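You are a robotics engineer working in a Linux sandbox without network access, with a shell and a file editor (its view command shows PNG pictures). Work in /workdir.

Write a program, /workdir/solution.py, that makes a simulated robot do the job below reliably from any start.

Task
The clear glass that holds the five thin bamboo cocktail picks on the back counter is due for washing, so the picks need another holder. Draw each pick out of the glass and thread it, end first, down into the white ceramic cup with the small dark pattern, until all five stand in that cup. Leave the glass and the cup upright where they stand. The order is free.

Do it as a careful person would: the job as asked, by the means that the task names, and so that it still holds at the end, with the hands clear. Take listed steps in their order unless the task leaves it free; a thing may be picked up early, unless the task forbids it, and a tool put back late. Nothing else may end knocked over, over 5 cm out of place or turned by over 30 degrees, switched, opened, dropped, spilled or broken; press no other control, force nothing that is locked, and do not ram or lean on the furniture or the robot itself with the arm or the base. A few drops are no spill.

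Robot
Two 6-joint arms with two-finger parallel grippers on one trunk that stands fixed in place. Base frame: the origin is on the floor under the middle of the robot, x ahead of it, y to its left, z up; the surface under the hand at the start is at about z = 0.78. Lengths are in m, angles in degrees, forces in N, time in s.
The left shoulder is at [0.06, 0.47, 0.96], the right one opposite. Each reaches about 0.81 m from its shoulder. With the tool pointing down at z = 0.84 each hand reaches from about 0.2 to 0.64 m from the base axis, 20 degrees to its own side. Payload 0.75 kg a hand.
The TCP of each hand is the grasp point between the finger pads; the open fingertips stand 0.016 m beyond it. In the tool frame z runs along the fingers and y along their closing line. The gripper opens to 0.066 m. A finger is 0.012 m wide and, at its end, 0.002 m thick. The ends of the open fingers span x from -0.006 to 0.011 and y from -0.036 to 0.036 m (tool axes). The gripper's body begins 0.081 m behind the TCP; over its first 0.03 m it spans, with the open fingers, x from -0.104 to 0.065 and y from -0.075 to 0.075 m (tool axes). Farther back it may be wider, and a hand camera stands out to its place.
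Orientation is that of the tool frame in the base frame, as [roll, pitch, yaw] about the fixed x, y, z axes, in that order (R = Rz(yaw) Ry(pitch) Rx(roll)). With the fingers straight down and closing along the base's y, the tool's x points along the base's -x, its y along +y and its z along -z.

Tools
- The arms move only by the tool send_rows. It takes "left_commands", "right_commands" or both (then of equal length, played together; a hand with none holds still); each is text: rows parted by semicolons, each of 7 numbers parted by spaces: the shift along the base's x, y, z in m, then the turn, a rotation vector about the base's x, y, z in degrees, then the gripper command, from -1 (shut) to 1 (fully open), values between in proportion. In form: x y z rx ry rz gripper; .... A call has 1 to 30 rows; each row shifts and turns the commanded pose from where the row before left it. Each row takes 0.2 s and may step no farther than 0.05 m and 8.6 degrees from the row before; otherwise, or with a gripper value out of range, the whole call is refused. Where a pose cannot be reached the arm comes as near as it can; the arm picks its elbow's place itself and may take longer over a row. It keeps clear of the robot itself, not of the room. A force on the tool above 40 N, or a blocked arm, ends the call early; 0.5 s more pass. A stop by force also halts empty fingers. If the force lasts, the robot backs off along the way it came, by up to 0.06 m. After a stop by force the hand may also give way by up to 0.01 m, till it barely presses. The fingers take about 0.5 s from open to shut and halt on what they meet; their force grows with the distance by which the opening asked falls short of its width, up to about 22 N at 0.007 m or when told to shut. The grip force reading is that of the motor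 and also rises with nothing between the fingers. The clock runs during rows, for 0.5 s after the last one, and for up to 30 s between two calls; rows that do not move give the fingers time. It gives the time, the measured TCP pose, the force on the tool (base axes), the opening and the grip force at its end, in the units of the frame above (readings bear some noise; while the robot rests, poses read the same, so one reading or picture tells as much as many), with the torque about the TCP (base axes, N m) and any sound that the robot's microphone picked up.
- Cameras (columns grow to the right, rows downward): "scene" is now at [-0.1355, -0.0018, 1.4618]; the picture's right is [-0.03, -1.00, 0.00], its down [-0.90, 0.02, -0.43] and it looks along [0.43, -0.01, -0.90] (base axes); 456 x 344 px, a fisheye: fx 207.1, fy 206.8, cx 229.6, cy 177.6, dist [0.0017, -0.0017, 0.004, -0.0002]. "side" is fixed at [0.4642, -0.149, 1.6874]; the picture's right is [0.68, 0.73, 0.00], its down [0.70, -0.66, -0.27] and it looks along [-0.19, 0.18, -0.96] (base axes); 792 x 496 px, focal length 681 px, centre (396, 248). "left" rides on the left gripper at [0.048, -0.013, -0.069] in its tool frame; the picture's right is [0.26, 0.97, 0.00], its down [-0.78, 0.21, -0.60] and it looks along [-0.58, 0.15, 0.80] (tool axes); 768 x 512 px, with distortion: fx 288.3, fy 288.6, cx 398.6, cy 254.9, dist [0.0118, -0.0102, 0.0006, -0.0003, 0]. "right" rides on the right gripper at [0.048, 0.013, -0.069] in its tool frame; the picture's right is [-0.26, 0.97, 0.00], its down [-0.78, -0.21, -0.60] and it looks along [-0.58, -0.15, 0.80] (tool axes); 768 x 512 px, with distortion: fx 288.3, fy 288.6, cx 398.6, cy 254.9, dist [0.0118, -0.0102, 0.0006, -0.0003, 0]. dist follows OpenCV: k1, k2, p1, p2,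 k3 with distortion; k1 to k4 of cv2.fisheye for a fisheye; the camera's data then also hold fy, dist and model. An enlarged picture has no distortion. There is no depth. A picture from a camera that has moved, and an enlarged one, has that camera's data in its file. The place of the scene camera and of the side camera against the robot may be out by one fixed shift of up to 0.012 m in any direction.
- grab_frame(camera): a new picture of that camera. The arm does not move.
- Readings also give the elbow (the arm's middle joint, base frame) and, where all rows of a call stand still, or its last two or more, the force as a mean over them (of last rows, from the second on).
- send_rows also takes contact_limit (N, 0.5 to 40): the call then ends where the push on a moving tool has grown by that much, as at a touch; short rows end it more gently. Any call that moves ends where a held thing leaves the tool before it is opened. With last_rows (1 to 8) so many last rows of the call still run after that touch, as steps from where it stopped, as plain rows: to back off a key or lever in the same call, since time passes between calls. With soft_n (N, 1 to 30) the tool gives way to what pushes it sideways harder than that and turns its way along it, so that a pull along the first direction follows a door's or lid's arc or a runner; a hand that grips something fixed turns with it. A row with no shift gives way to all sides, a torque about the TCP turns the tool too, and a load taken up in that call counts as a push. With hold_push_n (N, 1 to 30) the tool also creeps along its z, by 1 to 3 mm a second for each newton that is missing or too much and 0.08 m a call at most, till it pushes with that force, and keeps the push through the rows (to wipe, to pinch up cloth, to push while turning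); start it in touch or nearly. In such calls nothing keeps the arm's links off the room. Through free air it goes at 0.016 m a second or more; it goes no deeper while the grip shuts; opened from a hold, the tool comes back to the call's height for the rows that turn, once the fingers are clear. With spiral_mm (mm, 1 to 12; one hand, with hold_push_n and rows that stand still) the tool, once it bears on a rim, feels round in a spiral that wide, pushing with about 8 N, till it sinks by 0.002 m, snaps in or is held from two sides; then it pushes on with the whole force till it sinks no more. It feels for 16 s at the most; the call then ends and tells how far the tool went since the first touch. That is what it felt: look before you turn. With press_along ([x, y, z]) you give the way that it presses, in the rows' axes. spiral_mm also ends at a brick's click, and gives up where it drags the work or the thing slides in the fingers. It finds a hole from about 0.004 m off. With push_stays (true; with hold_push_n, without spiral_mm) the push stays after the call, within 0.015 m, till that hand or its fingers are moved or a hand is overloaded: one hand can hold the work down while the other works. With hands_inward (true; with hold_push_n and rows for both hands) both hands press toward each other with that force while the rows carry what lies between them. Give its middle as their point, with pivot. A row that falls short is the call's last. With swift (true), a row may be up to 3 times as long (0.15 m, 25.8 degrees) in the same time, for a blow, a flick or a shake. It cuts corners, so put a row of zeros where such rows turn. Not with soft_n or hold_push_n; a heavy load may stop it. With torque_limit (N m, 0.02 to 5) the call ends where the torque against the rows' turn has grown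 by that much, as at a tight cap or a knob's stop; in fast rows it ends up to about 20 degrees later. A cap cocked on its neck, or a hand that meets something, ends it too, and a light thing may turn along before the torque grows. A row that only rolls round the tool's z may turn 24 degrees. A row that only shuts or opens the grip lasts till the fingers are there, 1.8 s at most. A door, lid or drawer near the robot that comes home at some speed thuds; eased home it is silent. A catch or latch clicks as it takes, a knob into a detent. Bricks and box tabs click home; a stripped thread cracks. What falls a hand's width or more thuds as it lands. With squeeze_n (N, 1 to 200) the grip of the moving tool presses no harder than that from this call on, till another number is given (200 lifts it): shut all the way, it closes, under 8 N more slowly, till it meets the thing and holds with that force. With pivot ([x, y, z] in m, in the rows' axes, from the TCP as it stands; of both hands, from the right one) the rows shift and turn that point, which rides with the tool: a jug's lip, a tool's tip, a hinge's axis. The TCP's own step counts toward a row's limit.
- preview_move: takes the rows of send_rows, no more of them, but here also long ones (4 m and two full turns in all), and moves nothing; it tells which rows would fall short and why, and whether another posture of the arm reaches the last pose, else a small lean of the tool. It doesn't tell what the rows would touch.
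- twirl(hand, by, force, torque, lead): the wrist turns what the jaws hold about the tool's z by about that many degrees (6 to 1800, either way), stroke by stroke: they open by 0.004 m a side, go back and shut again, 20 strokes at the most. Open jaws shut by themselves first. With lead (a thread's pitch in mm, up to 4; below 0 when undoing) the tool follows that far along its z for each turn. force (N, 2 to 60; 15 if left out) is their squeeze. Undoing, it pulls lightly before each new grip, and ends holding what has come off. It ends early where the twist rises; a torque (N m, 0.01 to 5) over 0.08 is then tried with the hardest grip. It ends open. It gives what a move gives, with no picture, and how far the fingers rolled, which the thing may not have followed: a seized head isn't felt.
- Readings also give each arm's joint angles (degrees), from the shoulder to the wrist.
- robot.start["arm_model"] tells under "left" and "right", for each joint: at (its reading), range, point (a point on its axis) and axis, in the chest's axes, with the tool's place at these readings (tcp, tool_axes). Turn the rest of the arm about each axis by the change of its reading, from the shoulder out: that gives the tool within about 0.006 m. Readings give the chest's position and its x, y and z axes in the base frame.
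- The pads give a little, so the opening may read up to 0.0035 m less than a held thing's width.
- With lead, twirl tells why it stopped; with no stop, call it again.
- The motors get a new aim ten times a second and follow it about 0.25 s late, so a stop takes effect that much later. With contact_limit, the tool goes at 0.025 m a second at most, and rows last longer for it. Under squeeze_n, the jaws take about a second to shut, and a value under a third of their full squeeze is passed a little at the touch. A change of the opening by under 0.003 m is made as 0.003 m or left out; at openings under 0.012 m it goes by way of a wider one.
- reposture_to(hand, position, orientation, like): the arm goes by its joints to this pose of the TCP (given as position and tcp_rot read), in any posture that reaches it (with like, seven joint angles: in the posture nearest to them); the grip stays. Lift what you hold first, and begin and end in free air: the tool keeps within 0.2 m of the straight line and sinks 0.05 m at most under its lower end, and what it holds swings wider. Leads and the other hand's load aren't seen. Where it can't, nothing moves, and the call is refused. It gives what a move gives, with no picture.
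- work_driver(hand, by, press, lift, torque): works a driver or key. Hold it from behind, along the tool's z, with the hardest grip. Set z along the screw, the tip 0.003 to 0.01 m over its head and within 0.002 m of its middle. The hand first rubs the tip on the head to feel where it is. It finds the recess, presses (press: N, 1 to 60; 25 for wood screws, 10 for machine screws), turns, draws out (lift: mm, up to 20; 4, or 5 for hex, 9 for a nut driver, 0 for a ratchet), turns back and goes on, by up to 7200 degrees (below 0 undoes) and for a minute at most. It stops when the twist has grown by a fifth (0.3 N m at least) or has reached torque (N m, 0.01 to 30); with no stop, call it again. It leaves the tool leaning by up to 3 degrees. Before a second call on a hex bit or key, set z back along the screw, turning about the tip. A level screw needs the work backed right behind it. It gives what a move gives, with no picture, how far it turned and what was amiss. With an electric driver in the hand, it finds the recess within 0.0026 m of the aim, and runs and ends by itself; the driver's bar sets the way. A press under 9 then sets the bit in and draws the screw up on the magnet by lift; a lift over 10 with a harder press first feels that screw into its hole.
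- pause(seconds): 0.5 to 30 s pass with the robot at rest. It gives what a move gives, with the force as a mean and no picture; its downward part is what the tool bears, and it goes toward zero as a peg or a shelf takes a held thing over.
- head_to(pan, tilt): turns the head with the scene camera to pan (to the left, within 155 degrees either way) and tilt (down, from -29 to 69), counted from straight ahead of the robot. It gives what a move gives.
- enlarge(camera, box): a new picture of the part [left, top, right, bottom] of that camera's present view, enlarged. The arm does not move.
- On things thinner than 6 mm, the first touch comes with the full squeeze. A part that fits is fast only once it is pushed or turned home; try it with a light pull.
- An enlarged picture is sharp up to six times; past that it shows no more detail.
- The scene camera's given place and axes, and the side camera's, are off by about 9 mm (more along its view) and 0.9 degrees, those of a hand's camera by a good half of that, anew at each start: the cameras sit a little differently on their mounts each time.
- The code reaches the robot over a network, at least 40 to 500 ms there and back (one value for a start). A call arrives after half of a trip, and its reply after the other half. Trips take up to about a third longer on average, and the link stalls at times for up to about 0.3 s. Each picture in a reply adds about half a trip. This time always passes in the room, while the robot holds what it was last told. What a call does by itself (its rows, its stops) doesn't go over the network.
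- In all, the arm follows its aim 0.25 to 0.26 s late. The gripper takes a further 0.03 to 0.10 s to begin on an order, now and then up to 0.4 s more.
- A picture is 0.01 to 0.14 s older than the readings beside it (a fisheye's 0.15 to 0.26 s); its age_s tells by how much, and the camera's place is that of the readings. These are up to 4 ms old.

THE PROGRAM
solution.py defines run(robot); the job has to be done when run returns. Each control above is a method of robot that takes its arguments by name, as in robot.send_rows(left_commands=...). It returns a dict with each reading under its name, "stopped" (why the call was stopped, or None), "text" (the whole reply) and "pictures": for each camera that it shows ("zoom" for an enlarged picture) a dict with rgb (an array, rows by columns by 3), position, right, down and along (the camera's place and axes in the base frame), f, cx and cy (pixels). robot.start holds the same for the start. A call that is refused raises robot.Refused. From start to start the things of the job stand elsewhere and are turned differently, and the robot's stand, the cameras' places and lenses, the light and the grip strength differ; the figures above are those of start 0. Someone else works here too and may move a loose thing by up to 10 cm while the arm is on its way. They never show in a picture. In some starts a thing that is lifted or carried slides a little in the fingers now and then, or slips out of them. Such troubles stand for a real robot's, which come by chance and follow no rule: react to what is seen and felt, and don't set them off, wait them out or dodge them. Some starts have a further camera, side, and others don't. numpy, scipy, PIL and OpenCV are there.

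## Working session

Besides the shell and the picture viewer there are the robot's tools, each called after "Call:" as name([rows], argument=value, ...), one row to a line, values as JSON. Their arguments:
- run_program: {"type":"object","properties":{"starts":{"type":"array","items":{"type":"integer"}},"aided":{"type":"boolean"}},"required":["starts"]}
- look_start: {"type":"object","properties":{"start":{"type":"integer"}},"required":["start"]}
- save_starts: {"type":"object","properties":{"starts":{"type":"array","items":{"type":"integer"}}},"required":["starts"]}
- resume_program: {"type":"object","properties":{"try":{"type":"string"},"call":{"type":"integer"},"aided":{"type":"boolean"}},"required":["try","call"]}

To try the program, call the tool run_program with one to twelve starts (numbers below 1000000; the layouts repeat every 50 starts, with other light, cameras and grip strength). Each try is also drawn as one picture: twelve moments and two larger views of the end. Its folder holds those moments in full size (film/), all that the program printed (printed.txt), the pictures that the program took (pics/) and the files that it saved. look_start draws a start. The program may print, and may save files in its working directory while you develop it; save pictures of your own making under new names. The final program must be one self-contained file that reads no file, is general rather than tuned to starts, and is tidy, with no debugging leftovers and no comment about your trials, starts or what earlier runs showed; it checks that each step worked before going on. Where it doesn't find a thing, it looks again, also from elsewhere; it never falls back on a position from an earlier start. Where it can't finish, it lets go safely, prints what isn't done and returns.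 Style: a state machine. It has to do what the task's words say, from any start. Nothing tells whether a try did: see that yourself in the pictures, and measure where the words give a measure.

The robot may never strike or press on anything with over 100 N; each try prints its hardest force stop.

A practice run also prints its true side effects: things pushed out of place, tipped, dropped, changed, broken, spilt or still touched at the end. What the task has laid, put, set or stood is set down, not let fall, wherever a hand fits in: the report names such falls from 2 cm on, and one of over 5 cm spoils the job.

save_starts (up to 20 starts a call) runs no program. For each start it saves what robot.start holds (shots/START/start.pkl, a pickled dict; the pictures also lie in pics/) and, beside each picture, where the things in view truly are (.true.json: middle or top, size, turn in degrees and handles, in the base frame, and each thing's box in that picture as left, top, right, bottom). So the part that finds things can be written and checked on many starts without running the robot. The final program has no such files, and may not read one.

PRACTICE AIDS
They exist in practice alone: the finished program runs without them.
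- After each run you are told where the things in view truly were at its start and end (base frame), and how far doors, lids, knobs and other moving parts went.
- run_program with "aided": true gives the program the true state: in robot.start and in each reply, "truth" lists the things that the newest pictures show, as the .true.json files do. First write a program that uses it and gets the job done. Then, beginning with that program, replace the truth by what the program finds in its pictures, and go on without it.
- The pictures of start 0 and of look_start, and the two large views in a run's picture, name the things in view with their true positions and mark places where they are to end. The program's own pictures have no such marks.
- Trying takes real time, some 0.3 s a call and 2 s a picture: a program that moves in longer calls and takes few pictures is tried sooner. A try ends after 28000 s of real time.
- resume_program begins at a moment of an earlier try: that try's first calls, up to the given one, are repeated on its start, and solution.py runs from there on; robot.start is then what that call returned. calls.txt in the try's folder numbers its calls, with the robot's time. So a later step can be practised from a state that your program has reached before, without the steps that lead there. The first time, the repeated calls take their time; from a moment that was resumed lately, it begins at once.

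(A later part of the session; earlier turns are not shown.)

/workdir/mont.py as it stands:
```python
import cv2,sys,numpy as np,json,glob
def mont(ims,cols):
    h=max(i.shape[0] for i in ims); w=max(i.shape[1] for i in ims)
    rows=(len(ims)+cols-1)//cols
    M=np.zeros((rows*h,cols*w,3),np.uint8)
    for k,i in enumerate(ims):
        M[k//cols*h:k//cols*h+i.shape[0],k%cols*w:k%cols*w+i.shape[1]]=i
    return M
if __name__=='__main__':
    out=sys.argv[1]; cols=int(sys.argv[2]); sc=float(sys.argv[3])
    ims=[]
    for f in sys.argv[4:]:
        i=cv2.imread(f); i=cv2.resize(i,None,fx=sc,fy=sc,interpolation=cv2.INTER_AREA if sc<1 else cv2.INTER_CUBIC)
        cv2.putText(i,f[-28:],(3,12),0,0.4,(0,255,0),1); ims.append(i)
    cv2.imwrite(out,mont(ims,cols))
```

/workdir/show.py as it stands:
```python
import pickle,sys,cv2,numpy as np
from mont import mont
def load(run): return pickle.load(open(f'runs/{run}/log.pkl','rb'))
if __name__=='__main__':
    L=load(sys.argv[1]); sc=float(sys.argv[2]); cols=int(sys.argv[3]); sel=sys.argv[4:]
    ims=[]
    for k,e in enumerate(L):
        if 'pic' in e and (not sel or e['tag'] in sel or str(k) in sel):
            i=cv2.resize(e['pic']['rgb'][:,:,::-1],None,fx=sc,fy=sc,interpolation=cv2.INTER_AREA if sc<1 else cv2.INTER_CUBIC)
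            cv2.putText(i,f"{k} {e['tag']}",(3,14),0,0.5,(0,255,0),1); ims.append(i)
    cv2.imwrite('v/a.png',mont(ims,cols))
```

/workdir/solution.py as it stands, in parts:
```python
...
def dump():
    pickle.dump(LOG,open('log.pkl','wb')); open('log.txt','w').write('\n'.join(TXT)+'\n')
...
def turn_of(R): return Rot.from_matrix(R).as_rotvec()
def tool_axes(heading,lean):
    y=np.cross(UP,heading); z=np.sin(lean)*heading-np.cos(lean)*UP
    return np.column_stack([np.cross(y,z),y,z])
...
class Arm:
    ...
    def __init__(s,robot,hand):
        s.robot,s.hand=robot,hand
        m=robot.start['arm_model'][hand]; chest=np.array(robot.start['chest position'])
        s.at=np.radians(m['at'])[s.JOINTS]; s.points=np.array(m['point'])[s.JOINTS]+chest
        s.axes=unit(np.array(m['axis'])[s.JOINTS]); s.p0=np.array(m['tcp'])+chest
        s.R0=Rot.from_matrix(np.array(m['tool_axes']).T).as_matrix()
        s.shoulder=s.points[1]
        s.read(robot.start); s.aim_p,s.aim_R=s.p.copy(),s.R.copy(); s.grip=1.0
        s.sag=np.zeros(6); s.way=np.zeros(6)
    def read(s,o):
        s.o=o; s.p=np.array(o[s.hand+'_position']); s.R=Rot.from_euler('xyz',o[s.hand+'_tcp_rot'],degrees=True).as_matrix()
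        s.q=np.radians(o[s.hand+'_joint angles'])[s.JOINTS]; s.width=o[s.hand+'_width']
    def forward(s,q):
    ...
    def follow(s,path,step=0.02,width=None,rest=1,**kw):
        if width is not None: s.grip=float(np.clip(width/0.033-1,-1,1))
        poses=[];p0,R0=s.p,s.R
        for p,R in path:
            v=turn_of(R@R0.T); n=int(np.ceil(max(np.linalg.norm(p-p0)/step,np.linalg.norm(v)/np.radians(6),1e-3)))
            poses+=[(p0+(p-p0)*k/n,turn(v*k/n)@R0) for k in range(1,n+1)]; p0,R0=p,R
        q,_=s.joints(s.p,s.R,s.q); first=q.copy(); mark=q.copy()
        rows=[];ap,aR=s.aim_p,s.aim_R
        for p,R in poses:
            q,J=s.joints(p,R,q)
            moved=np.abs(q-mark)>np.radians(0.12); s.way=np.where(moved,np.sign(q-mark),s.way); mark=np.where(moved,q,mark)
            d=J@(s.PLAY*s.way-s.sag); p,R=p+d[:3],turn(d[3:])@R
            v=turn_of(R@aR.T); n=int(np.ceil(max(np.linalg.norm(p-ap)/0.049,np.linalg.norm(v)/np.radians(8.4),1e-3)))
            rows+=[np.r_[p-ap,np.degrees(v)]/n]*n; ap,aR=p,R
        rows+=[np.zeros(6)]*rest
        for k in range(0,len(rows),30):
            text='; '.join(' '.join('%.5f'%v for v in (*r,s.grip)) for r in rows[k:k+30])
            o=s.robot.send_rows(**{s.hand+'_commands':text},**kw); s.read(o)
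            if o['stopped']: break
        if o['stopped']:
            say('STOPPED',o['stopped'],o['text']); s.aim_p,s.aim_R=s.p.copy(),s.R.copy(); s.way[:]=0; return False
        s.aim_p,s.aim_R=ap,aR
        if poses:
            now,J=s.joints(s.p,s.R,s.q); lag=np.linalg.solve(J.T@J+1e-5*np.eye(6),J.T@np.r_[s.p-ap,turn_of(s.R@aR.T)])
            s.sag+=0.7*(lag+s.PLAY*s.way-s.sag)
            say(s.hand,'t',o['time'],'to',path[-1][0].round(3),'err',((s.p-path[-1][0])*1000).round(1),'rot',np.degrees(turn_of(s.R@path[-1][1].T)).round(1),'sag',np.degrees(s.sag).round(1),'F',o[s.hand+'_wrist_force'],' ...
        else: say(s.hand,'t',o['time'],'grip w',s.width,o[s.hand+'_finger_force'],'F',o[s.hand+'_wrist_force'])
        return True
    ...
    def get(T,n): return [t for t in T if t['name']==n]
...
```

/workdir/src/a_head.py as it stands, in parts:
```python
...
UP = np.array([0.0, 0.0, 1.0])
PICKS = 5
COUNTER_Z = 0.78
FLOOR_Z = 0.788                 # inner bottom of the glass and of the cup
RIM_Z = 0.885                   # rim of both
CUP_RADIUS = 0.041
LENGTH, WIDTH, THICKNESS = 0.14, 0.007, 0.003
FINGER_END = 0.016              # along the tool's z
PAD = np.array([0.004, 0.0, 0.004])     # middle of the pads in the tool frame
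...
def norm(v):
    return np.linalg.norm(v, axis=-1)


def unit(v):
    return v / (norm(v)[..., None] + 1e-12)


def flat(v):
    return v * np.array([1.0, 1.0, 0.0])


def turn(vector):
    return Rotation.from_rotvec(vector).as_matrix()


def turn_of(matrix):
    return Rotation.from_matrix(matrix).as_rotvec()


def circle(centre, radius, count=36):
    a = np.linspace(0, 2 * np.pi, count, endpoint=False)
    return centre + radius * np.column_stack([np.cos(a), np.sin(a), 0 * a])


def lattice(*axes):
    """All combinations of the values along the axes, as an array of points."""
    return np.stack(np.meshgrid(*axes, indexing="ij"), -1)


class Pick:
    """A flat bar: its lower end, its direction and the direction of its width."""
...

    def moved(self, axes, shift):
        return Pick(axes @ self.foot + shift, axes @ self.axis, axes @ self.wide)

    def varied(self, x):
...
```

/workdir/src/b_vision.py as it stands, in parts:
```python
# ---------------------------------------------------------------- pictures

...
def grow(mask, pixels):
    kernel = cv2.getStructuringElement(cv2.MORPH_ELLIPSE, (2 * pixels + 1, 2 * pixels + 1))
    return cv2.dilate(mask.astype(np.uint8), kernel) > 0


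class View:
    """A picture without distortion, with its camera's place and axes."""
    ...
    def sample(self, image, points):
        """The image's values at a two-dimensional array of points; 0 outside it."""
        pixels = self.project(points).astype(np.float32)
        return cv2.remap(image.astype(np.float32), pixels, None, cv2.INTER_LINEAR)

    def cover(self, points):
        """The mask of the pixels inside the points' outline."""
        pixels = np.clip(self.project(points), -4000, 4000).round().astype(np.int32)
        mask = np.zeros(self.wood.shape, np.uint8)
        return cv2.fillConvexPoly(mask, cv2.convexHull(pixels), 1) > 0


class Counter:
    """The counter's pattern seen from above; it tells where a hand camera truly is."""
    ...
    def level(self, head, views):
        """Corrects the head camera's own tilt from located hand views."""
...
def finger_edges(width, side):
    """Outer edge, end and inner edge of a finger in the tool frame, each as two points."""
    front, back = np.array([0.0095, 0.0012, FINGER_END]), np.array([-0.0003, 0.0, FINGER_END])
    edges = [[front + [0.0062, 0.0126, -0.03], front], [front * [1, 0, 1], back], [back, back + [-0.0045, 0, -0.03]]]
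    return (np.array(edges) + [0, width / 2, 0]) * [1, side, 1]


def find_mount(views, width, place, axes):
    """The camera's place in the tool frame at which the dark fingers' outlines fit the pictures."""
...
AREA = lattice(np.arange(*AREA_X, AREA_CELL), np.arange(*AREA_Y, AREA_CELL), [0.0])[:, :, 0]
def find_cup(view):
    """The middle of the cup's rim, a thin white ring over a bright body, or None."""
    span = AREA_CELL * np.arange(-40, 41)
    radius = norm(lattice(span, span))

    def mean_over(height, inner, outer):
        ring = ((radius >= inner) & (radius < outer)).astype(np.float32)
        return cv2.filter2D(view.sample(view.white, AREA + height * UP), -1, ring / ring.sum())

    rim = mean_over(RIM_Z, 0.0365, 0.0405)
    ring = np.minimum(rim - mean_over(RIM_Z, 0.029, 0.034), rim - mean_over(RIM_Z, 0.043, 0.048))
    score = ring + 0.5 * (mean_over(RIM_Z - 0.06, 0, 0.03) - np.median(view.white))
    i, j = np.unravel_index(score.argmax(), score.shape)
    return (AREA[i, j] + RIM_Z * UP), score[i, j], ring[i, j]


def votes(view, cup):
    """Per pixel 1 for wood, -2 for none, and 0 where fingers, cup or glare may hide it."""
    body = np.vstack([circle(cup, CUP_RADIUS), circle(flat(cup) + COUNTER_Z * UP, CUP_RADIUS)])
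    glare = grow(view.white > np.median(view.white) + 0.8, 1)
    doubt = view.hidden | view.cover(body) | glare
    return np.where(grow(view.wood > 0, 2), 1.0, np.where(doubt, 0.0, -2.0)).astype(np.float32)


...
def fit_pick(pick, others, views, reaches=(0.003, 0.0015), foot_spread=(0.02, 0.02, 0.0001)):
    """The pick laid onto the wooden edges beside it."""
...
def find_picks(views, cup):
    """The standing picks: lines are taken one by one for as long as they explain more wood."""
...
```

```bash
cd /workdir && cat > src/c_arm.py <<'EOF'
# ---------------------------------------------------------------- the arms

def tool_axes(closing, line, angle):
    """Tool axes that close across a line, with the fingers at an angle to its downward way."""
    along = np.sin(angle)[..., None] * np.cross(closing, line) - np.cos(angle)[..., None] * line
    return np.stack([np.cross(closing, along), closing + 0 * along, along], -1)


class Arm:
    """Moves one arm. A pose is (place, axes) of the TCP, as the cameras see it."""

    JOINTS = [0, 1, 3, 4, 5, 6]
    FRICTION_LAG = np.radians([0.14, 0.98, 0.58, 0.05, 0.15, 0.15])
    WRIST, REACH = 0.2, 0.585           # TCP to wrist, and the farthest wrist from the shoulder

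    def __init__(self, robot, hand):
        self.robot, self.hand = robot, hand
        model, chest = robot.start["arm_model"][hand], np.array(robot.start["chest position"])
        self.zero = np.radians(model["at"])[self.JOINTS]
        self.pivots = np.array(model["point"])[self.JOINTS] + chest
        self.hinges = unit(np.array(model["axis"])[self.JOINTS])
        self.tool = np.array(model["tcp"]) + chest, turn(turn_of(np.transpose(model["tool_axes"])))
        self.shoulder = self.pivots[1]
        self.take(robot.start)
        self.aim, self.opening = self.reading, self.width
        self.sag, self.way = np.zeros(6), np.zeros(6)
        self.offset, self.twist = np.zeros(3), np.eye(3)    # from the reading to the true pose
        view, (place, axes) = View(robot.start["pictures"][hand]), self.reading
        self.camera = axes.T @ (view.place - place), axes.T @ view.axes

    def take(self, reply):
        axes = Rotation.from_euler("xyz", reply[self.hand + "_tcp_rot"], degrees=True).as_matrix()
        self.reading = np.array(reply[self.hand + "_position"]), axes
        self.angles = np.radians(reply[self.hand + "_joint angles"])[self.JOINTS]
        self.width = reply[self.hand + "_width"]

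    @property
    def pose(self):
        return self.reading[0] + self.offset, self.twist @ self.reading[1]

    def set_camera(self, view):
        """Puts the view's camera where the arm believes it, and masks the fingers in it."""
        place, axes = self.pose
        view.place, view.axes = place + axes @ self.camera[0], axes @ self.camera[1]
        view.hidden = self.fingers_in(view)

    def learn_from(self, view):
        """Takes the true pose of the tool from a located view of its camera."""
        axes = view.axes @ self.camera[1].T
        self.offset = view.place - axes @ self.camera[0] - self.reading[0]
        self.twist = axes @ self.reading[1].T

    def fingers_in(self, view):
        place, axes = self.pose
        mask = False
        for side in (-1, 1):
            (outer, front), _, (back, inner) = finger_edges(self.width, side)
            roots = [front + 2.2 * (outer - front), back + 2.2 * (inner - back)]
            points = np.array([front, back, *roots, roots[0] + [0, 0.08 * side, 0]])
            mask = mask | view.cover(place + points @ axes.T)
        return grow(mask, 4)

    def heading(self, point):
        return unit(flat(point - self.shoulder))

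    def pose_at(self, place, lean, yaw=0.0):
        """The pose whose fingers lean away from the shoulder, with the camera beneath."""
        closing = turn(np.radians(yaw) * UP) @ np.cross(UP, self.heading(place))
        return self.within_reach(place, tool_axes(closing, UP, np.radians(lean)), place)

    def stretch(self, place, axes):
        return norm(place - self.offset - self.WRIST * axes[..., 2] @ self.twist - self.shoulder)

    def within_reach(self, place, axes, pivot):
        """The pose, pitched about the pivot by as much as the arm's length asks for."""
        hinge = np.cross(self.heading(place), UP)
        for angle in np.radians(np.arange(45)):
            pitch = turn(angle * hinge)
            pose = pivot + pitch @ (place - pivot), pitch @ axes
            if self.stretch(*pose) < self.REACH:
                break
        return pose

    def forward(self, angles):
        """The tool's pose at these joint angles, and how it changes with them."""
        axes, shift, hinges, pivots = np.eye(3), np.zeros(3), [], []
        for hinge, pivot, step in zip(self.hinges, self.pivots, turn(self.hinges * (angles - self.zero)[:, None])):
            hinges.append(axes @ hinge)
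            pivots.append(axes @ pivot + shift)
            axes, shift = axes @ step, shift + axes @ (pivot - step @ pivot)
        place = axes @ self.tool[0] + shift
        return (place, axes @ self.tool[1]), np.hstack([np.cross(hinges, place - pivots), hinges]).T

    def inverse(self, pose, angles):
        for _ in range(12):
            reached, slopes = self.forward(angles)
            error = difference(pose, reached)
            if np.abs(error).max() < 1e-5:
                break
            angles = angles + np.clip(solve(slopes, error), -0.3, 0.3)
        return angles, slopes

    def send(self, steps):
        """Plays the steps as rows; false if the robot stopped early."""
        grip = np.clip(self.opening / 0.033 - 1, -1, 1)
        for k in range(0, len(steps), 30):
            rows = [" ".join("%.5f" % v for v in (*step[:3], *np.degrees(step[3:]), grip)) for step in steps[k:k + 30]]
            reply = self.robot.send_rows(**{self.hand + "_commands": "; ".join(rows)})
            self.take(reply)
            if reply["stopped"]:
                self.aim, self.way = self.reading, np.zeros(6)
                return False
        return True

    def grip(self, opening):
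        self.opening = opening
        self.send([np.zeros(6)] * 3)

    def move(self, *path, step=0.04):
        """Goes through the poses, aiming ahead of friction and sag; true if it got there."""
        path = [(place - self.offset, self.twist.T @ axes) for place, axes in path]
        angles = turned_at = self.inverse(self.reading, self.angles)[0]
        steps = []
        for pose in subdivide([self.reading, *path], step, 6.0):
            angles, slopes = self.inverse(pose, angles)
            moves = np.abs(angles - turned_at) > np.radians(0.12)
            self.way = np.where(moves, np.sign(angles - turned_at), self.way)
            turned_at = np.where(moves, angles, turned_at)
            lead = slopes @ (self.FRICTION_LAG * self.way - self.sag)
            for aim in subdivide([self.aim, shifted(pose, lead)], 0.049, 8.4):
                steps.append(difference(aim, self.aim))
                self.aim = aim
        if not self.send(steps + [np.zeros(6)]):
            return False
        miss = difference(self.reading, path[-1])
        if norm(miss[:3]) > 0.018:
            return False
        lag = solve(self.inverse(self.reading, self.angles)[1], difference(self.reading, self.aim))
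        self.sag += 0.6 * np.clip(lag + self.FRICTION_LAG * self.way - self.sag, -0.03, 0.03)
        return True


EOF
python3 - <<'EOF'
s=open('/workdir/src/a_head.py').read()
s=s.replace('''def circle(''','''def difference(pose, start):
    """The shift and the rotation vector that lead from the start to the pose."""
    return np.r_[pose[0] - start[0], turn_of(pose[1] @ start[1].T)]


def shifted(pose, change):
    return pose[0] + change[:3], turn(change[3:]) @ pose[1]


def subdivide(path, metres, degrees):
    """Poses along the path, no farther apart than given, without its first one."""
    poses = []
    for start, end in zip(path, path[1:]):
        change = difference(end, start)
        count = int(max(norm(change[:3]) / metres, np.degrees(norm(change[3:])) / degrees)) + 1
        poses += [shifted(start, change * k / count) for k in range(1, count + 1)]
    return poses


def solve(slopes, error):
    return np.linalg.solve(slopes.T @ slopes + 1e-5 * np.eye(6), slopes.T @ error)


def circle(''')
s=s.replace('''    def moved(self, axes, shift):
        return Pick(axes @ self.foot + shift, axes @ self.axis, axes @ self.wide)
''','''    def at_height(self, z):
        return self.foot + self.axis * (z - self.foot[2]) / max(self.axis[2], 0.1)

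    def carried_by(self, pose):
        """This pick, given in the tool frame, in the base frame."""
        return Pick(pose[0] + pose[1] @ self.foot, pose[1] @ self.axis, pose[1] @ self.wide)

    def seen_from(self, pose):
        """This pick in the tool frame."""
        return self.carried_by((-pose[1].T @ pose[0], pose[1].T))
''')
s=s.replace("CUP_RADIUS = 0.041","CUP_RADIUS, GLASS_RADIUS = 0.041, 0.036")
open('/workdir/src/a_head.py','w').write(s)
s=open('/workdir/src/b_vision.py').read()
s=s.replace('''    return (AREA[i, j] + RIM_Z * UP), score[i, j], ring[i, j]
''','''    return AREA[i, j] + RIM_Z * UP if ring[i, j] > 0.12 and score[i, j] > 0.45 else None
''')
s+='''def support(pick, view, cup):
    """The shares of the pick's length for which and against which the view speaks."""
    ballot = view.sample(votes(view, cup), pick.points()[None, 3:-1])
    return (ballot > 0.5).mean(), (ballot < -0.5).mean()


def find_held(expected, pose, others, views, cup):
    """The pick in the fingers, which may have turned or slid since it was taken, or None."""
    place, axes = pose
    pad = place + axes @ PAD
    pinch = expected.foot + expected.axis * ((pad - expected.foot) @ expected.axis)
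    options = lattice(np.arange(-40, 41) * 0.015, np.arange(-6, 7) * 0.012,
                      np.arange(-3, 4) * 0.002, np.arange(-2, 3) * 0.001).reshape(-1, 4)
    swing, lean, along, across = options.T[..., None]
    forward = np.cross(axes[:, 1], expected.axis)
    downward = unit(-expected.axis + np.tan(swing) * forward + lean * axes[:, 1])
    starts = pinch + along * forward + across * axes[:, 1]
    lines = starts[:, None] + downward[:, None] * np.linspace(0.02, 0.115, 14)[:, None]
    score = -0.1 * norm(options / [0.3, 0.07, 0.006, 0.003])
    for view in views:
        ballot = votes(view, cup)
        for other in others:
            ballot[(ballot > 0) & grow(view.cover(other.corners()), 2)] = 0.3
        score += view.sample(ballot, lines.reshape(81, -1, 3)).reshape(len(options), -1).mean(1)
    best = score.argmax()
    if score[best] < 0.2:
        return None
    pick = Pick(starts[best] + downward[best] * norm(pinch - expected.foot), -downward[best], expected.wide)
    pick = fit_pick(pick, others, views, (0.002, 0.0015))
    slides = np.arange(-0.04, 0.025, 0.001)
    fit = -np.abs(slides) * 0.2
    for view in views:
        area = np.where(view.hidden, 0, np.sign(view.wood)) * (norm(pick.foot - view.place) / view.focal[0]) ** 2
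        for k, slide in enumerate(slides):
            slid = Pick(pick.foot - slide * pick.axis, pick.axis, pick.wide)
            fit[k] += area[view.cover(np.vstack([slid.corners()[:4], pinch]))].sum() / THICKNESS
    return Pick(pick.foot - slides[fit.argmax()] * pick.axis, pick.axis, pick.wide)


'''
s=s.replace('''            fit[k] += area[view.cover(np.vstack([slid.corners()[:4], pinch]))].sum() / THICKNESS''','''            fit[k] += area[view.cover(np.vstack([slid.corners()[:4], pick.corners()[4:]]))].sum() / THICKNESS''')
open('/workdir/src/b_vision.py','w').write(s)
EOF
cat > src/d_plan.py <<'EOF'
# ---------------------------------------------------------------- planning

GRASP_OPENING, RELEASE_OPENING = 0.018, 0.014
TRAVEL_Z = 0.946                # what travels stays above the picks' tops


def clearance(places, axes, points, opening):
    """The least distance from the gripper, with the gap between its fingers, to points and counter."""
    x, y, z = np.moveaxis((points - places[:, None]) @ axes, -1, 0)
    back = np.maximum(FINGER_END - z, 0)
    fingers = np.max([z - FINGER_END, x - 0.010 - 0.2 * back, -x - 0.001 - 0.15 * back,
                      0.92 * (np.abs(y) - opening / 2 - 0.002 - 0.42 * back)], 0)
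    body = np.max([z + 0.081, x - 0.065, -x - 0.104, np.abs(y) - 0.075], 0)
    camera = np.sqrt((x - 0.055) ** 2 + np.maximum(np.abs(y) - 0.013, 0) ** 2 + (z + 0.078) ** 2) - 0.028
    corners = lattice([-0.104, 0.083], [-0.075, 0.075], [-0.075]).reshape(-1, 3)
    lowest = places[:, 2] + (axes[:, 2] @ corners.T).min(1)
    return np.minimum(np.min([fingers, body - 0.005, camera - 0.003], 0).min(1), lowest - COUNTER_Z - 0.005)


def obstacles(picks, cup, glass):
    """Points on the picks and on the walls of both vessels."""
    walls = [circle(centre - depth * UP, radius - taper * depth, 24)
             for centre, radius, taper in ((cup, CUP_RADIUS - 0.002, 0), (glass, GLASS_RADIUS - 0.002, 0.08))
             for depth in (0.002, 0.035, 0.07)]
    return np.vstack(walls + [pick.points(36)[12:] for pick in picks])


def crowding(gap):
    """The cost of a small or missing gap."""
    return np.maximum(0.009 - gap, 0) * 700 + np.maximum(0.003 - gap, 0) * 3000


def awkwardness(arm, places, axes):
    """The cost of a stretched arm and of a hand turned out of the arm's plane."""
    stretch = arm.stretch(places, axes)
    yaw = np.degrees(np.arccos(np.clip((axes[..., 1] * np.cross(UP, arm.heading(places))).sum(-1), -1, 1)))
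    unfit = (stretch > arm.REACH) | (yaw > 140)
    return np.maximum(stretch - 0.565, 0) * 100 + np.minimum(yaw / 30, (yaw / 30) ** 2) + 1000 * unfit


def grasp_pose(pick, axes, depth):
    """The pose with the pick between the pads, drawn slightly off the rim that it leans on."""
    closing = unit(axes[..., 1] - (axes[..., 1] @ pick.axis)[..., None] * pick.axis)
    axes = turn(np.cross(axes[..., 1], closing)) @ axes
    inward = closing * (closing @ -unit(flat(pick.axis)))[..., None] * 0.002
    return pick.top - np.multiply.outer(depth, pick.axis) + inward - axes @ PAD, axes


def plan_grasp(arm, pick, others, cup, glass):
    """The cheapest way for the arm to take the pick: cost, tool axes and depth below its top."""
    spin, angle, depth = lattice(np.radians(np.arange(0, 360, 10)), np.radians(np.arange(5, 60, 4)),
                                 [0.014, 0.009, 0.004]).reshape(-1, 3).T
    closing = np.outer(np.cos(spin), pick.thin) + np.outer(np.sin(spin), pick.wide)
    places, axes = grasp_pose(pick, tool_axes(closing, pick.axis, angle), depth)
    far = norm(flat(cup - arm.shoulder)) + 0.02
    needed = np.degrees(np.arcsin(np.clip((far - 0.565) / arm.WRIST, 0, 1))) + 8
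    cost = awkwardness(arm, places, axes) + (0.014 - depth) * 500
    cost += np.abs(np.degrees(angle) - max(needed, 18)) / 8 + max(needed - 25, 0) / 4
    cost += 2 * np.sin(2 * spin) ** 2 + 3 * np.sin(spin) ** 2
    best = np.argsort(cost)[:400]
    cost[best] += crowding(clearance(places[best], axes[best], obstacles(others, cup, glass), GRASP_OPENING))
    best = best[cost[best].argmin()]
    return cost[best], axes[best], depth[best]


def drawing_path(arm, pick):
    """Poses that take the held pick off the rim and straight out of the glass."""
    place, axes = arm.pose
    first = 0.025 * pick.axis - 0.007 * unit(flat(pick.axis))
    onward = UP + flat(pick.axis) * (0.6 if pick.axis[2] < 0.96 else -0.2)
    path = []
    for rise in np.linspace(0, TRAVEL_Z - pick.foot[2] - first[2], 6):
        lifted = Pick(pick.foot + first + rise * onward, pick.axis)
        path.append(arm.within_reach(place + first + rise * onward, axes, gate(lifted)))
    return path


def gate(pick):
    """Where the pick passes the rims' height, or its foot once that is higher."""
    return pick.at_height(max(RIM_Z, pick.foot[2]))


def plan_threading(arm, held, others, cup, glass):
    """The pose in which the held pick stands in the cup, clear of the others, leaning outward."""
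    rng = np.random.default_rng(0)
    count = 2500
    bearing, scatter = rng.uniform(0, 2 * np.pi, count), rng.normal(0, 0.008, (count, 3))
    outward = np.column_stack([np.cos(bearing), np.sin(bearing), np.zeros(count)])
    radius = rng.uniform(0.008, 0.023, (count, 1))
    feet = flat(cup + 0.3 * radius * outward + scatter) + (FLOOR_Z + 0.004) * UP
    lines = unit(cup + radius * outward - feet)
    closing = unit(np.cross(lines, turn(rng.uniform(-1, 1, (count, 1)) * UP) @ arm.heading(cup)))
    gripped = unit(np.array([0, 1, 0]) - held.axis[1] * held.axis)
    axes = tool_axes(closing, lines, np.zeros(count)) @ tool_axes(gripped, held.axis, np.zeros(())).T
    places = feet - axes @ held.foot
    cost = awkwardness(arm, places, axes) + (0.023 - radius[:, 0]) * 150
    cost += norm(flat(feet - cup) - 0.008 * outward) * 100 + 1000 * (norm(flat(feet - cup)) > 0.02)
    for other in others:
        apart = other.points()[:, None] - feet
        gaps = norm(np.cross(apart, lines))
        cost += crowding(gaps[3:].min(0) - 0.003) * 0.5 + np.maximum(0.05 - gaps[-1], 0) * 60
    best = np.argsort(cost)[:400]
    cost[best] += crowding(clearance(places[best], axes[best], obstacles(others, cup, glass), RELEASE_OPENING) - 0.003)
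    best = best[cost[best].argmin()]
    return places[best], axes[best]


def threading_path(arm, held, goal):
    """Poses that lead the held pick's foot from above the cup along its own line to the goal."""
    stood = held.carried_by(goal)
    path = []
    for z in np.linspace(TRAVEL_Z, stood.foot[2], 7):
        foot = stood.at_height(z)
        path.append(arm.within_reach(goal[0] + foot - stood.foot, goal[1], gate(Pick(foot, stood.axis))))
    return path


EOF
cat > src/e_job.py <<'EOF'
# ---------------------------------------------------------------- the job

class Job:
    """A state machine: each state is a method that gives the next state, or None at the end."""

    HEAD_BOX = [165, 105, 295, 235]
    MIDDLE = np.array([0.41, -0.01, 0.0])       # of the space in front of the robot
    SAFE_Z = 1.04

    def __init__(self, robot):
        self.robot = robot
        self.arms = [Arm(robot, hand) for hand in ("left", "right")]
        self.arm = self.counter = self.head_camera = self.cup = self.glass = None
        self.views, self.picks = [], []
        self.target = self.grasp = self.held = self.goal = None
        self.rounds = self.doubts = self.tries = 0
        self.trouble = None

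    def run(self):
        state = self.set_up
        while state:
            state = state()

    # Helpers

    def head_view(self):
        view = View(self.robot.enlarge(camera="scene", box=self.HEAD_BOX)["pictures"]["zoom"])
        if self.head_camera:
            view.place, view.axes = self.head_camera
        return view

    def hand_picture(self, arm):
        return View(self.robot.grab_frame(camera=arm.hand)["pictures"][arm.hand])

    def locate(self, arm, view):
        """Finds the hand's true pose from its view of the counter; false if the pattern won't fit."""
        for reach in (0.02, 0.06):
            arm.set_camera(view)
            if self.counter.locate(view, reach) > 45:
                arm.learn_from(view)
                return True
        arm.set_camera(view)
        return False

    def hand_view(self, arm):
        view = self.hand_picture(arm)
        self.locate(arm, view)
        return view

    def lookouts(self, arm):
        """Two poses from which the hand's camera sees both vessels; others after each doubt."""
        things = [thing for thing in (self.cup, self.glass) if thing is not None]
        middle = flat(np.mean(things, 0)) if things else self.MIDDLE
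        ahead = arm.heading(middle)
        back, aside = ((0.08, 0.045), (0.04, 0.07), (0.13, 0.03))[self.doubts % 3]
        return [arm.pose_at(middle - back * ahead + side * aside * np.cross(UP, ahead) + self.SAFE_Z * UP, 18, -12 * side)
                for side in (-1, 1)]

    def rise(self, arm):
        """Poses that back the hand out along its fingers and lift it, if it is low."""
        place, axes = arm.pose
        if place[2] > self.SAFE_Z - 0.03:
            return []
        out = place - 0.05 * axes[:, 2]
        above = flat(out) + max(out[2], self.SAFE_Z) * UP
        return [arm.within_reach(out, axes, out), arm.within_reach(above, axes, above)]

    def park(self, arm):
        side = np.sign(arm.shoulder[1])
        arm.move(*self.rise(arm), arm.pose_at(np.array([0.32, 0.36 * side, 1.1]), 12))

    def in_cup(self, pick):
        return pick.axis[2] > 0.7 and norm(pick.at_height(RIM_Z) - self.cup) < CUP_RADIUS \
            and norm(flat(pick.foot - self.cup)) < CUP_RADIUS + 0.005

    def others(self, pick):
        return [other for other in self.picks if other is not pick]

    def let_go(self):
        self.arm.grip(RELEASE_OPENING)
        self.held = None

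    # States

    def set_up(self):
        """Clears the head's view, then finds how the cameras truly sit."""
        self.robot.head_to(pan=0, tilt=50)
        for arm in self.arms:
            arm.opening = 0.066
            self.park(arm)
        head = self.head_view()
        self.counter, self.cup = Counter(head), find_cup(head)
        located = []
        for arm in self.arms:
            views = [View(self.robot.start["pictures"][arm.hand])]
            for pose in self.lookouts(arm):
                arm.move(pose)
                views.append(self.hand_picture(arm))
                arm.camera = find_mount(views, arm.width, *arm.camera)[0], arm.camera[1]
                if self.locate(arm, views[-1]):
                    located.append(views[-1])
            self.park(arm)
        self.counter.level(head, located)
        self.head_camera = head.place, head.axes
        self.views = located
        return self.recognise

    def survey(self):
        """Looks at the vessels with both hands, the one that has just worked first."""
        self.views = []
        for arm in sorted(self.arms, key=lambda arm: arm is not self.arm):
            arm.opening = RELEASE_OPENING if arm.pose[0][2] < TRAVEL_Z else 0.066
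            if self.rise(arm):
                arm.move(*self.rise(arm), step=0.025)
            arm.opening = 0.066
            for pose in self.lookouts(arm):
                arm.move(pose)
                view = self.hand_picture(arm)
                if self.locate(arm, view):
                    self.views.append(view)
            self.park(arm)
        return self.recognise

    def recognise(self):
        """Finds the cup and all picks, and decides what is left to do."""
        self.views.append(self.head_view())
        cup = find_cup(self.views[-1])
        self.cup = self.cup if cup is None else cup
        self.picks = [] if cup is None else find_picks(self.views, cup)
        left = [pick for pick in self.picks if not self.in_cup(pick)]
        if left:
            self.glass = np.median([pick.at_height(RIM_Z) - 0.03 * unit(flat(pick.axis)) for pick in left], 0)
        self.rounds += 1
        if not left and len(self.picks) == PICKS:
            return self.finish
        if self.rounds > 25 or self.doubts > 4:
            self.trouble = "only %d of the %d picks are seen to stand in the cup" % (len(self.picks) - len(left), PICKS)
            return self.finish
        if not left:
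            self.doubts += 1
            return self.survey
        return self.choose

    def choose(self):
        """Chooses the arm and the pick that allow the freest grasp."""
        plans = [(plan_grasp(arm, pick, self.others(pick), self.cup, self.glass), arm, pick)
                 for pick in self.picks if not self.in_cup(pick) for arm in self.arms]
        (cost, *self.grasp), self.arm, self.target = min(plans, key=lambda plan: plan[0][0])
        if cost > 500:
            self.trouble = "a pick is out of reach"
            return self.finish
        return self.approach

    def see_target(self):
        """Refines the picks with a close view; false if the target is not where it was."""
        view = self.hand_view(self.arm)
        far = [v for v in self.views if norm(flat(v.place - view.place)) > 0.09]
        others = self.others(self.target)
        self.target = fit_pick(self.target, others, [view] + far, (0.003, 0.0015))
        self.picks = others + [self.target]
        speaks_for, speaks_against = support(self.target, view, self.cup)
        return speaks_for > 0.3 and speaks_against < 0.2

    def approach(self):
        """Brings the fingers above the pick, looks, and slides them down on either side of it."""
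        arm = self.arm
        place, axes = grasp_pose(self.target, *self.grasp)
        before = place - axes[:, 2] * max(0.04, (TRAVEL_Z + 0.01 - place[2]) / -axes[2, 2])
        above = flat(before) + (self.SAFE_Z - 0.02) * UP
        arm.opening = GRASP_OPENING
        arm.move(arm.within_reach(above, axes, above))
        arm.move((before, axes), step=0.015)
        for _ in range(4):
            if not self.see_target():
                break
            pose = grasp_pose(self.target, *self.grasp)
            miss = difference(pose, arm.pose)[:3] @ axes
            if norm(miss / [0.004, 0.002, 0.005]) < 1:
                return self.close
            if not arm.move(pose, step=0.01):
                break
        else:
            if norm(miss / [0.004, 0.002, 0.005]) < 2.5:
                return self.close
        self.doubts += 1
        return self.survey

    def close(self):
        """Pinches the pick and draws it out."""
        arm = self.arm
        arm.grip(0.0)
        held = self.target.seen_from(arm.pose)
        self.held = Pick(held.foot * [1, 0, 1], held.axis * [1, 0, 1], [1, 0, 0] if arm.width < 0.005 else [0, 1, 0])
        self.picks = self.others(self.target)
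        self.tries = 0
        arm.move(*drawing_path(arm, self.held.carried_by(arm.pose)), step=0.02)
        return self.carry

    def see_held(self):
        """Measures the held pick and the cup anew; false if the fingers are empty."""
        views = [self.hand_view(self.arm), self.head_view()]
        views[1].hidden = self.arm.fingers_in(views[1])
        self.note_cup(views[1])
        pick = find_held(self.held.carried_by(self.arm.pose), self.arm.pose, self.picks, views, self.cup)
        if pick is not None:
            self.held = pick.seen_from(self.arm.pose)
        return pick is not None or self.arm.width > 0.001

    def note_cup(self, head):
        """Follows the cup, with the picks in it; gives how far it has moved."""
        cup = find_cup(head)
        if cup is None:
            return 0.0
        shift = cup - self.cup
        self.picks = [Pick(p.foot + shift, p.axis, p.wide) if self.in_cup(p) else p for p in self.picks]
        self.cup = cup
        return norm(shift)

    def carry(self):
        """Brings the pick's foot above the cup, until the pictures show it in line with its goal."""
        arm = self.arm
        for _ in range(4):
            self.goal = plan_threading(arm, self.held, self.picks, self.cup, self.glass)
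            arm.move(threading_path(arm, self.held, self.goal)[0], step=0.025)
            cup, foot = self.cup, self.held.foot
            if not self.see_held():
                self.let_go()
                return self.survey
            if norm(self.cup - cup) < 0.01 and norm(self.held.foot - foot) < 0.015:
                break
        return self.thread

    def thread(self):
        """Lowers the pick to the cup's bottom and checks that it got there."""
        arm = self.arm
        self.goal = plan_threading(arm, self.held, self.picks, self.cup, self.glass)
        path = threading_path(arm, self.held, self.goal)
        arrived = arm.move(*path, step=0.018)
        self.hand_view(arm)
        self.note_cup(self.head_view())
        pick = self.held.carried_by(arm.pose)
        self.tries += 1
        if (arrived and self.in_cup(pick) and pick.foot[2] < FLOOR_Z + 0.016) or self.tries > 4:
            self.let_go()
            self.doubts = 0
            return self.survey
        arm.move(*path[::-1], step=0.02)
        return self.carry

    def finish(self):
        if self.trouble:
            print("Not done: %s." % self.trouble)
        else:
            print("All %d picks stand in the cup." % PICKS)


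def run(robot):
    Job(robot).run()
EOF
cat > src/z_dev.py <<'EOF'


# ======================= development wrapper (not part of the solution)
import pickle, traceback, time as _time
TXT = []; REC = []; SNAP = []
np.set_printoptions(precision=1, suppress=True, linewidth=200)
def say(*a): TXT.append(' '.join(str(x) for x in a))
def _pk(p): return 'top%s tilt %.0f az %.0f' % (np.round(p.top * 1000).astype(int), np.degrees(np.arccos(p.axis[2])), np.degrees(np.arctan2(p.axis[1], p.axis[0])))
class Spy:
    def __init__(s, robot): s.r = robot; s.start = robot.start; s.Refused = robot.Refused; s.n = 0; s.t = 0; s.truth = None
    def __getattr__(s, name):
        def call(**kw):
            o = getattr(s.r, name)(**kw); s.n += 1; s.t = o.get('time', s.t); s.last = o
            if o.get('truth'): s.truth = o['truth']
            rec = dict(o); rec['pictures'] = {k: {a: b for a, b in v.items() if a != 'rgb'} for k, v in (o.get('pictures') or {}).items()}
            REC.append((name, kw, rec))
            if o.get('stopped'): say('  STOPPED', s.n, o['stopped'])
            return o
        return call
def _wrap(cls, name, after):
    f = getattr(cls, name)
    def g(self, *a, **k):
        r = f(self, *a, **k); after(self, r, *a, **k); return r
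    g.__name__ = name; setattr(cls, name, g)
def _wrapf(name, after):
    f = globals()[name]
    def g(*a, **k):
        r = f(*a, **k); after(r, *a, **k); return r
    globals()[name] = g
def _mv(s, r, *path, **k):
    d = difference(s.pose, path[-1]); say('   #%d t%.0f' % (s.robot.n, s.robot.t), s.hand, 'move', r, np.round(path[-1][0], 3).tolist(), 'lean %.0f' % np.degrees(np.arccos(-path[-1][1][2, 2])), 'err', d[:3] * 1000, np.degrees(d[3:]), 'sag', np.degrees(s.sag), 'w', s.width)
_wrap(Arm, 'move', _mv)
_wrap(Arm, 'grip', lambda s, r, w: say('   #%d grip' % s.robot.n, w, '->', s.width, s.robot.last[s.hand + '_finger_force']))
_q = []
_wrap(Counter, 'locate', lambda s, r, v, reach: _q.append(round(r)))
def _loc(s, r, arm, view):
    say('   #%d locate' % s.robot.n, arm.hand, r, list(_q), 'off', arm.offset * 1000, 'twist', np.degrees(turn_of(arm.twist))); _q.clear()
_wrap(Job, 'locate', _loc)
def _pic(s, r, *a): r.call = s.robot.n
_wrap(Job, 'hand_picture', _pic); _wrap(Job, 'head_view', _pic)
def _snap(tag, views, picks, cup, extra=None):
    SNAP.append(dict(tag=tag, views=[(v.call, v.place.copy(), v.axes.copy(), np.packbits(v.hidden)) for v in views], picks=[(p.foot, p.axis, p.wide) for p in picks], cup=cup, extra=extra))
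def _rec(s, r):
    _snap('survey', s.views, s.picks, s.cup, s.robot.truth)
    say('  cup', None if s.cup is None else s.cup * 1000, 'glass', None if s.glass is None else s.glass * 1000, 'snap', len(SNAP) - 1)
    for p in s.picks: say('    ', 'CUP ' if s.in_cup(p) else 'out ', _pk(p))
    if s.robot.truth: say('   truth', [(t['name'][:5], np.round(np.array(t['centre']) * 1000).astype(int).tolist(), t.get('tilt')) for t in s.robot.truth if t['name'] in ('bamboo pick', 'water glass', 'patterned cup')])
_wrap(Job, 'recognise', _rec)
def _cho(s, r):
    if s.target is None: return
    pl, ax = grasp_pose(s.target, *s.grasp)
    say('  chose', s.arm.hand, _pk(s.target), 'depth', s.grasp[1], 'inhand %.0f' % np.degrees(np.arccos(-ax[:, 2] @ s.target.axis)), 'misalign %.0f' % np.degrees(np.arccos(abs(ax[:, 1] @ s.target.thin))),
        'yaw %.0f' % np.degrees(np.arccos(ax[:, 1] @ np.cross(UP, s.arm.heading(pl)))), 'clear %.1f' % (1000 * clearance(pl[None], ax[None], obstacles(s.others(s.target), s.cup, s.glass), GRASP_OPENING)[0]))
_wrap(Job, 'choose', _cho)
def _see(s, r): say('   target', r, _pk(s.target), 'miss', difference(grasp_pose(s.target, *s.grasp), s.arm.pose)[:3] @ s.arm.pose[1] * 1000)
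_wrap(Job, 'see_target', _see)
def _sup(r, pick, view, cup): _snap('target', [view], [pick], cup); say('   support', np.array(r) * 100, 'snap', len(SNAP) - 1)
_wrapf('support', _sup)
def _held(r, exp, pose, others, views, cup):
    _snap('held', views, [exp] + ([r] if r else []), cup, (pose, [(p.foot, p.axis, p.wide) for p in others])); say('   held', None if r is None else (r.foot - exp.foot) @ pose[1] * 1000, None if r is None else (r.top - exp.top) @ pose[1] * 1000, 'snap', len(SNAP) - 1)
_wrapf('find_held', _held)
_wrapf('find_mount', lambda r, *a: say('   mount', r[0] * 1000, round(float(r[1]), 2)))
def _thr(r, arm, held, others, cup, glass):
    p = held.carried_by(r); say('   goal', _pk(p), 'foot', (p.foot - cup)[:2] * 1000, 'lean %.0f' % np.degrees(np.arccos(-r[1][2, 2])), 'clear %.1f' % (1000 * clearance(r[0][None], r[1][None], obstacles(others, cup, glass), RELEASE_OPENING)[0]))
_wrapf('plan_threading', _thr)
def _let(s):
    if s.held is not None: p = s.held.carried_by(s.arm.pose); say('   release', _pk(p), 'foot', (p.foot - flat(s.cup)) * 1000)
    _let0(s)
_let0 = Job.let_go; Job.let_go = _let
def _run(s):
    state = s.set_up; seq = []
    while state:
        t = _time.process_time(); say(state.__name__.upper()); seq.append(state.__name__[:3]); state = state(); say('   cpu %.1f' % (_time.process_time() - t))
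    print('t=%.0f' % s.robot.t, 'calls', s.robot.n, ' '.join(seq).replace('cho app clo car thr sur rec', '*'))
Job.run = _run
def run(robot):
    try: Job(Spy(robot)).run()
    except Exception: say(traceback.format_exc()); print(traceback.format_exc()[-600:])
    finally:
        open('log.txt', 'w').write('\n'.join(TXT) + '\n')
        st = dict(robot.start); st['pictures'] = {k: v for k, v in st['pictures'].items() if k in ('left', 'right')}
        pickle.dump(dict(rec=REC, snap=SNAP, start=st), open('log.pkl', 'wb'))
EOF
cat > build.sh <<'EOF'
#!/bin/bash
cd /workdir; cat src/[a-e]_*.py > clean.py
if [ "$1" = final ]; then cp clean.py solution.py; else cat clean.py src/z_dev.py $1 > solution.py; fi
python3 -c "import ast;ast.parse(open('/workdir/solution.py').read())" && wc -l clean.py
EOF
chmod +x build.sh && ./build.sh && cat > t8.py <<'EOF'
# dry run of planners on a dataset run
import pickle,time
exec(open('clean.py').read())
from show import load
np.set_printoptions(precision=3,suppress=True,linewidth=170)
class R: pass
r=R(); r.start=pickle.load(open('shots/21/start.pkl','rb'))
def send_rows(**k):
    return dict(r.start,stopped=None)
r.send_rows=send_rows
J=Job(r); g=np.array([0.46,-0.113,RIM_Z]); J.cup=np.array([0.523,-0.011,RIM_Z]); J.glass=g
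for a in np.radians(-90+360/7*np.arange(5)):
    d=np.array([np.cos(a),np.sin(a),0]); J.picks.append(Pick(flat(g)+0.0167*d+FLOOR_Z*UP,UP+0.13*d,d))
while J.picks:
    t=time.time(); J.choose(); pose=grasp_pose(J.target,*J.grasp); print(J.arm.hand,J.target.top,pose[0],J.grasp[1],np.degrees(np.arccos(-pose[1][2,2])),time.time()-t)
    held=J.target.seen_from(pose); J.picks=J.others(J.target); t=time.time(); goal=plan_threading(J.arm,held,J.picks,J.cup,g); print('  ',held.foot,held.carried_by(goal).foot,held.carried_by(goal).axis,time.time()-t)
    P=threading_path(J.arm,held,goal); J.arm.move(*P); drawing_path(J.arm,J.target); J.lookouts(J.arm); J.park(J.arm)
EOF
python3 t8.py
```

```text
984 clean.py
left [ 0.445 -0.082  0.927] [ 0.445 -0.083  0.919] 0.014 52.406912128532326 0.055768489837646484
   [0.093 0.    0.093] [ 0.518 -0.005  0.792] [-0.092  0.108  0.99 ] 0.014501571655273438
right [ 0.46  -0.148  0.927] [ 0.46  -0.146  0.919] 0.014 48.3083993271415 0.040705204010009766
   [ 0.087 -0.     0.099] [ 0.518 -0.005  0.792] [-0.092  0.108  0.99 ] 0.011950492858886719
right [ 0.475 -0.082  0.927] [ 0.475 -0.083  0.919] 0.014 34.117665488996 0.01881265640258789
   [0.087 0.001 0.099] [ 0.518 -0.005  0.792] [-0.092  0.108  0.99 ] 0.008517742156982422
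right [ 0.487 -0.135  0.927] [ 0.485 -0.132  0.919] 0.014 41.54699341737015 0.012052059173583984
   [ 0.087 -0.002  0.099] [ 0.516 -0.018  0.792] [-0.135 -0.038  0.99 ] 0.006067991256713867
right [ 0.494 -0.105  0.927] [ 0.493 -0.105  0.919] 0.014 33.72591332555098 0.0062711238861083984
   [ 0.087 -0.     0.099] [ 0.528 -0.019  0.792] [ 0.058 -0.129  0.99 ] 0.0032176971435546875
```

```bash
cd /workdir && python3 - <<'EOF'
s=open('src/d_plan.py').read()
s=s.replace('''    far = norm(flat(cup - arm.shoulder)) + 0.02
    needed = np.degrees(np.arcsin(np.clip((far - 0.565) / arm.WRIST, 0, 1))) + 8
''','''    needed = 4 + np.degrees(np.arcsin(np.clip((norm(flat(cup - arm.shoulder)) - 0.565) / arm.WRIST, 0, 1)))
''')
s=s.replace('''    corners = lattice([-0.104, 0.083], [-0.075, 0.075], [-0.075]).reshape(-1, 3)
    lowest = places[:, 2] + (axes[:, 2] @ corners.T).min(1)
    return np.minimum(np.min([fingers, body - 0.005, camera - 0.003], 0).min(1), lowest - COUNTER_Z - 0.005)
''','''    gaps = np.min([fingers, body - 0.005, camera - 0.003], 0).min(1)
    return np.minimum(gaps, underside(places, axes) - COUNTER_Z - 0.005)


def underside(places, axes):
    """The height of the lowest corner of the gripper's body."""
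    corners = lattice([-0.104, 0.075], [-0.075, 0.075], [-0.078]).reshape(-1, 3)
    return places[:, 2] + (axes[:, 2] @ corners.T).min(1)
''')
s=s.replace('''    """The cost of a stretched arm and of a hand turned out of the arm's plane."""''','''    """The cost of a stretched arm, of a hand turned out of the arm's plane, and of a low one."""''')
s=s.replace('''    return np.maximum(stretch - 0.565, 0) * 100 + np.minimum(yaw / 30, (yaw / 30) ** 2) + 1000 * unfit''','''    low = np.clip(0.93 - underside(places, axes), 0, 0.03)
    return np.maximum(stretch - 0.565, 0) * 100 + np.minimum(yaw / 30, (yaw / 30) ** 2) + low * 200 + 1000 * unfit''')
open('src/d_plan.py','w').write(s)
EOF
./build.sh && python3 t8.py | grep -v '^  '
```

```text
989 clean.py
left [ 0.445 -0.082  0.927] [ 0.446 -0.084  0.919] 0.014 40.406912128555724 0.05540347099304199
right [ 0.46  -0.148  0.927] [ 0.46  -0.145  0.919] 0.014 36.31515079665322 0.04096698760986328
right [ 0.475 -0.082  0.927] [ 0.476 -0.082  0.918] 0.014 22.172516836515666 0.0195314884185791
right [ 0.487 -0.135  0.927] [ 0.486 -0.132  0.919] 0.014 29.85113797188676 0.013019084930419922
right [ 0.494 -0.105  0.927] [ 0.494 -0.105  0.918] 0.014 21.7404376426894 0.006902933120727539
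```

Call:
run_program(starts=[2,21], aided=true)

```text
start 2: the program ran to its end; ended at 847 s after 508 calls; force stops 0; side effects: pick4 on the floor; pick3 was dropped, not set down; picture: runs/008_start2/film.png
truly, at the start (base frame, m): bamboo pick middle [0.349, 0.01, 0.858], turned 116.0 degrees; patterned cup middle [0.352, 0.103, 0.832], turned 175.0 degrees; bamboo pick middle [0.371, 0.01, 0.858], turned 65.0 degrees; bamboo pick middle [0.385, -0.007, 0.858], turned 13.0 degrees; bamboo pick middle [0.38, -0.029, 0.858], turned -38.0 degrees; bamboo pick middle [0.36, -0.039, 0.858], turned -90.0 degrees; garnish jar middle [0.36, -0.218, 0.842], turned 60.0 degrees; water glass middle [0.36, -0.013, 0.833], turned -90.0 degrees; garnish jar middle [0.37, -0.345, 0.837], turned 80.0 degrees; syrup squeeze bottle middle [0.5, -0.282, 0.897], turned -90.0 degrees; chopping board middle [0.37, 0.42, 0.786], turned -89.0 degrees; rocks glass middle [0.59, 0.305, 0.824], turned -90.0 degrees; garnish jar middle [0.38, -0.424, 0.835], turned -90.0 degrees; rolled towel middle [0.36, 0.5, 0.814], turned -76.0 degrees; rocks glass middle [0.59, 0.395, 0.824], turned -90.0 degrees
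truly, at the end (base frame, m): bamboo pick middle [0.362, 0.094, 0.846], turned 78.0 degrees; patterned cup middle [0.355, 0.089, 0.832], turned -174.0 degrees; bamboo pick middle [0.113, 0.263, 0.003], turned 73.0 degrees; bamboo pick middle [0.19, 0.108, 0.047], turned -35.0 degrees; bamboo pick middle [0.373, 0.088, 0.852], turned -16.0 degrees; bamboo pick middle [0.363, 0.085, 0.847], turned 67.0 degrees; garnish jar middle [0.37, -0.345, 0.837], turned 80.0 degrees; garnish jar middle [0.38, -0.424, 0.835], turned -90.0 degrees; garnish jar middle [0.36, -0.218, 0.842], turned 60.0 degrees; syrup squeeze bottle middle [0.5, -0.282, 0.897], turned -90.0 degrees; garnish jar middle [0.372, -0.516, 0.83], turned 120.0 degrees; chopping board middle [0.37, 0.42, 0.786], turned -89.0 degrees; rolled towel middle [0.36, 0.5, 0.814], turned -76.0 degrees; garnish jar middle [0.56, -0.424, 0.88], turned 160.0 degrees; garnish jar middle [0.57, -0.547, 0.882], turned 180.0 degrees; rocks glass middle [0.59, 0.395, 0.824], turned -90.0 degrees
Not done: only 3 of the 5 picks are seen to stand in the cup.
t=846 calls 508 set rec cho app sur rec cho app sur rec * cho app clo car thr car thr car thr sur rec cho app sur rec cho app sur rec * cho app sur rec cho app clo car thr car thr sur rec * cho app clo car sur rec cho app sur rec cho app sur rec cho app sur rec cho app clo car thr car thr car thr car thr car thr sur rec sur rec sur rec cho app sur rec sur rec sur rec fin

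start 21: the program ran to its end; ended at 364 s after 219 calls; force stops 0; side effects: none; picture: runs/008_start21/film.png
truly, at the start (base frame, m): bamboo pick middle [0.449, -0.09, 0.858], turned 116.0 degrees; patterned cup middle [0.523, -0.011, 0.832], turned 8.0 degrees; bamboo pick middle [0.471, -0.09, 0.858], turned 65.0 degrees; bamboo pick middle [0.485, -0.107, 0.858], turned 13.0 degrees; bamboo pick middle [0.48, -0.129, 0.858], turned -38.0 degrees; bamboo pick middle [0.46, -0.139, 0.858], turned -90.0 degrees; water glass middle [0.46, -0.113, 0.833], turned -90.0 degrees; garnish jar middle [0.46, -0.318, 0.842], turned 60.0 degrees; garnish jar middle [0.47, -0.445, 0.837], turned 80.0 degrees; syrup squeeze bottle middle [0.6, -0.382, 0.897], turned -90.0 degrees; chopping board middle [0.47, 0.32, 0.786], turned -89.0 degrees
truly, at the end (base frame, m): bamboo pick middle [0.513, -0.025, 0.851], turned 143.0 degrees; patterned cup middle [0.523, -0.011, 0.832], turned 8.0 degrees; bamboo pick middle [0.521, -0.037, 0.856], turned 26.0 degrees; bamboo pick middle [0.514, -0.013, 0.846], turned 135.0 degrees; bamboo pick middle [0.498, -0.006, 0.855], turned 82.0 degrees; bamboo pick middle [0.499, -0.02, 0.856], turned -162.0 degrees; garnish jar middle [0.46, -0.318, 0.842], turned 60.0 degrees; garnish jar middle [0.47, -0.445, 0.837], turned 80.0 degrees; rolled towel middle [0.46, 0.4, 0.814], turned -76.0 degrees; garnish jar middle [0.48, -0.524, 0.835], turned -90.0 degrees; chopping board middle [0.47, 0.32, 0.786], turned -89.0 degrees; syrup squeeze bottle middle [0.6, -0.382, 0.897], turned -90.0 degrees; water glass middle [0.46, -0.113, 0.833], turned -90.0 degrees; garnish jar middle [0.472, -0.616, 0.83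], turned 120.0 degrees
Not done: only 2 of the 5 picks are seen to stand in the cup.
t=363 calls 219 set rec * * * * * cho app sur rec cho app sur rec cho app sur rec sur rec cho app sur rec fin
```

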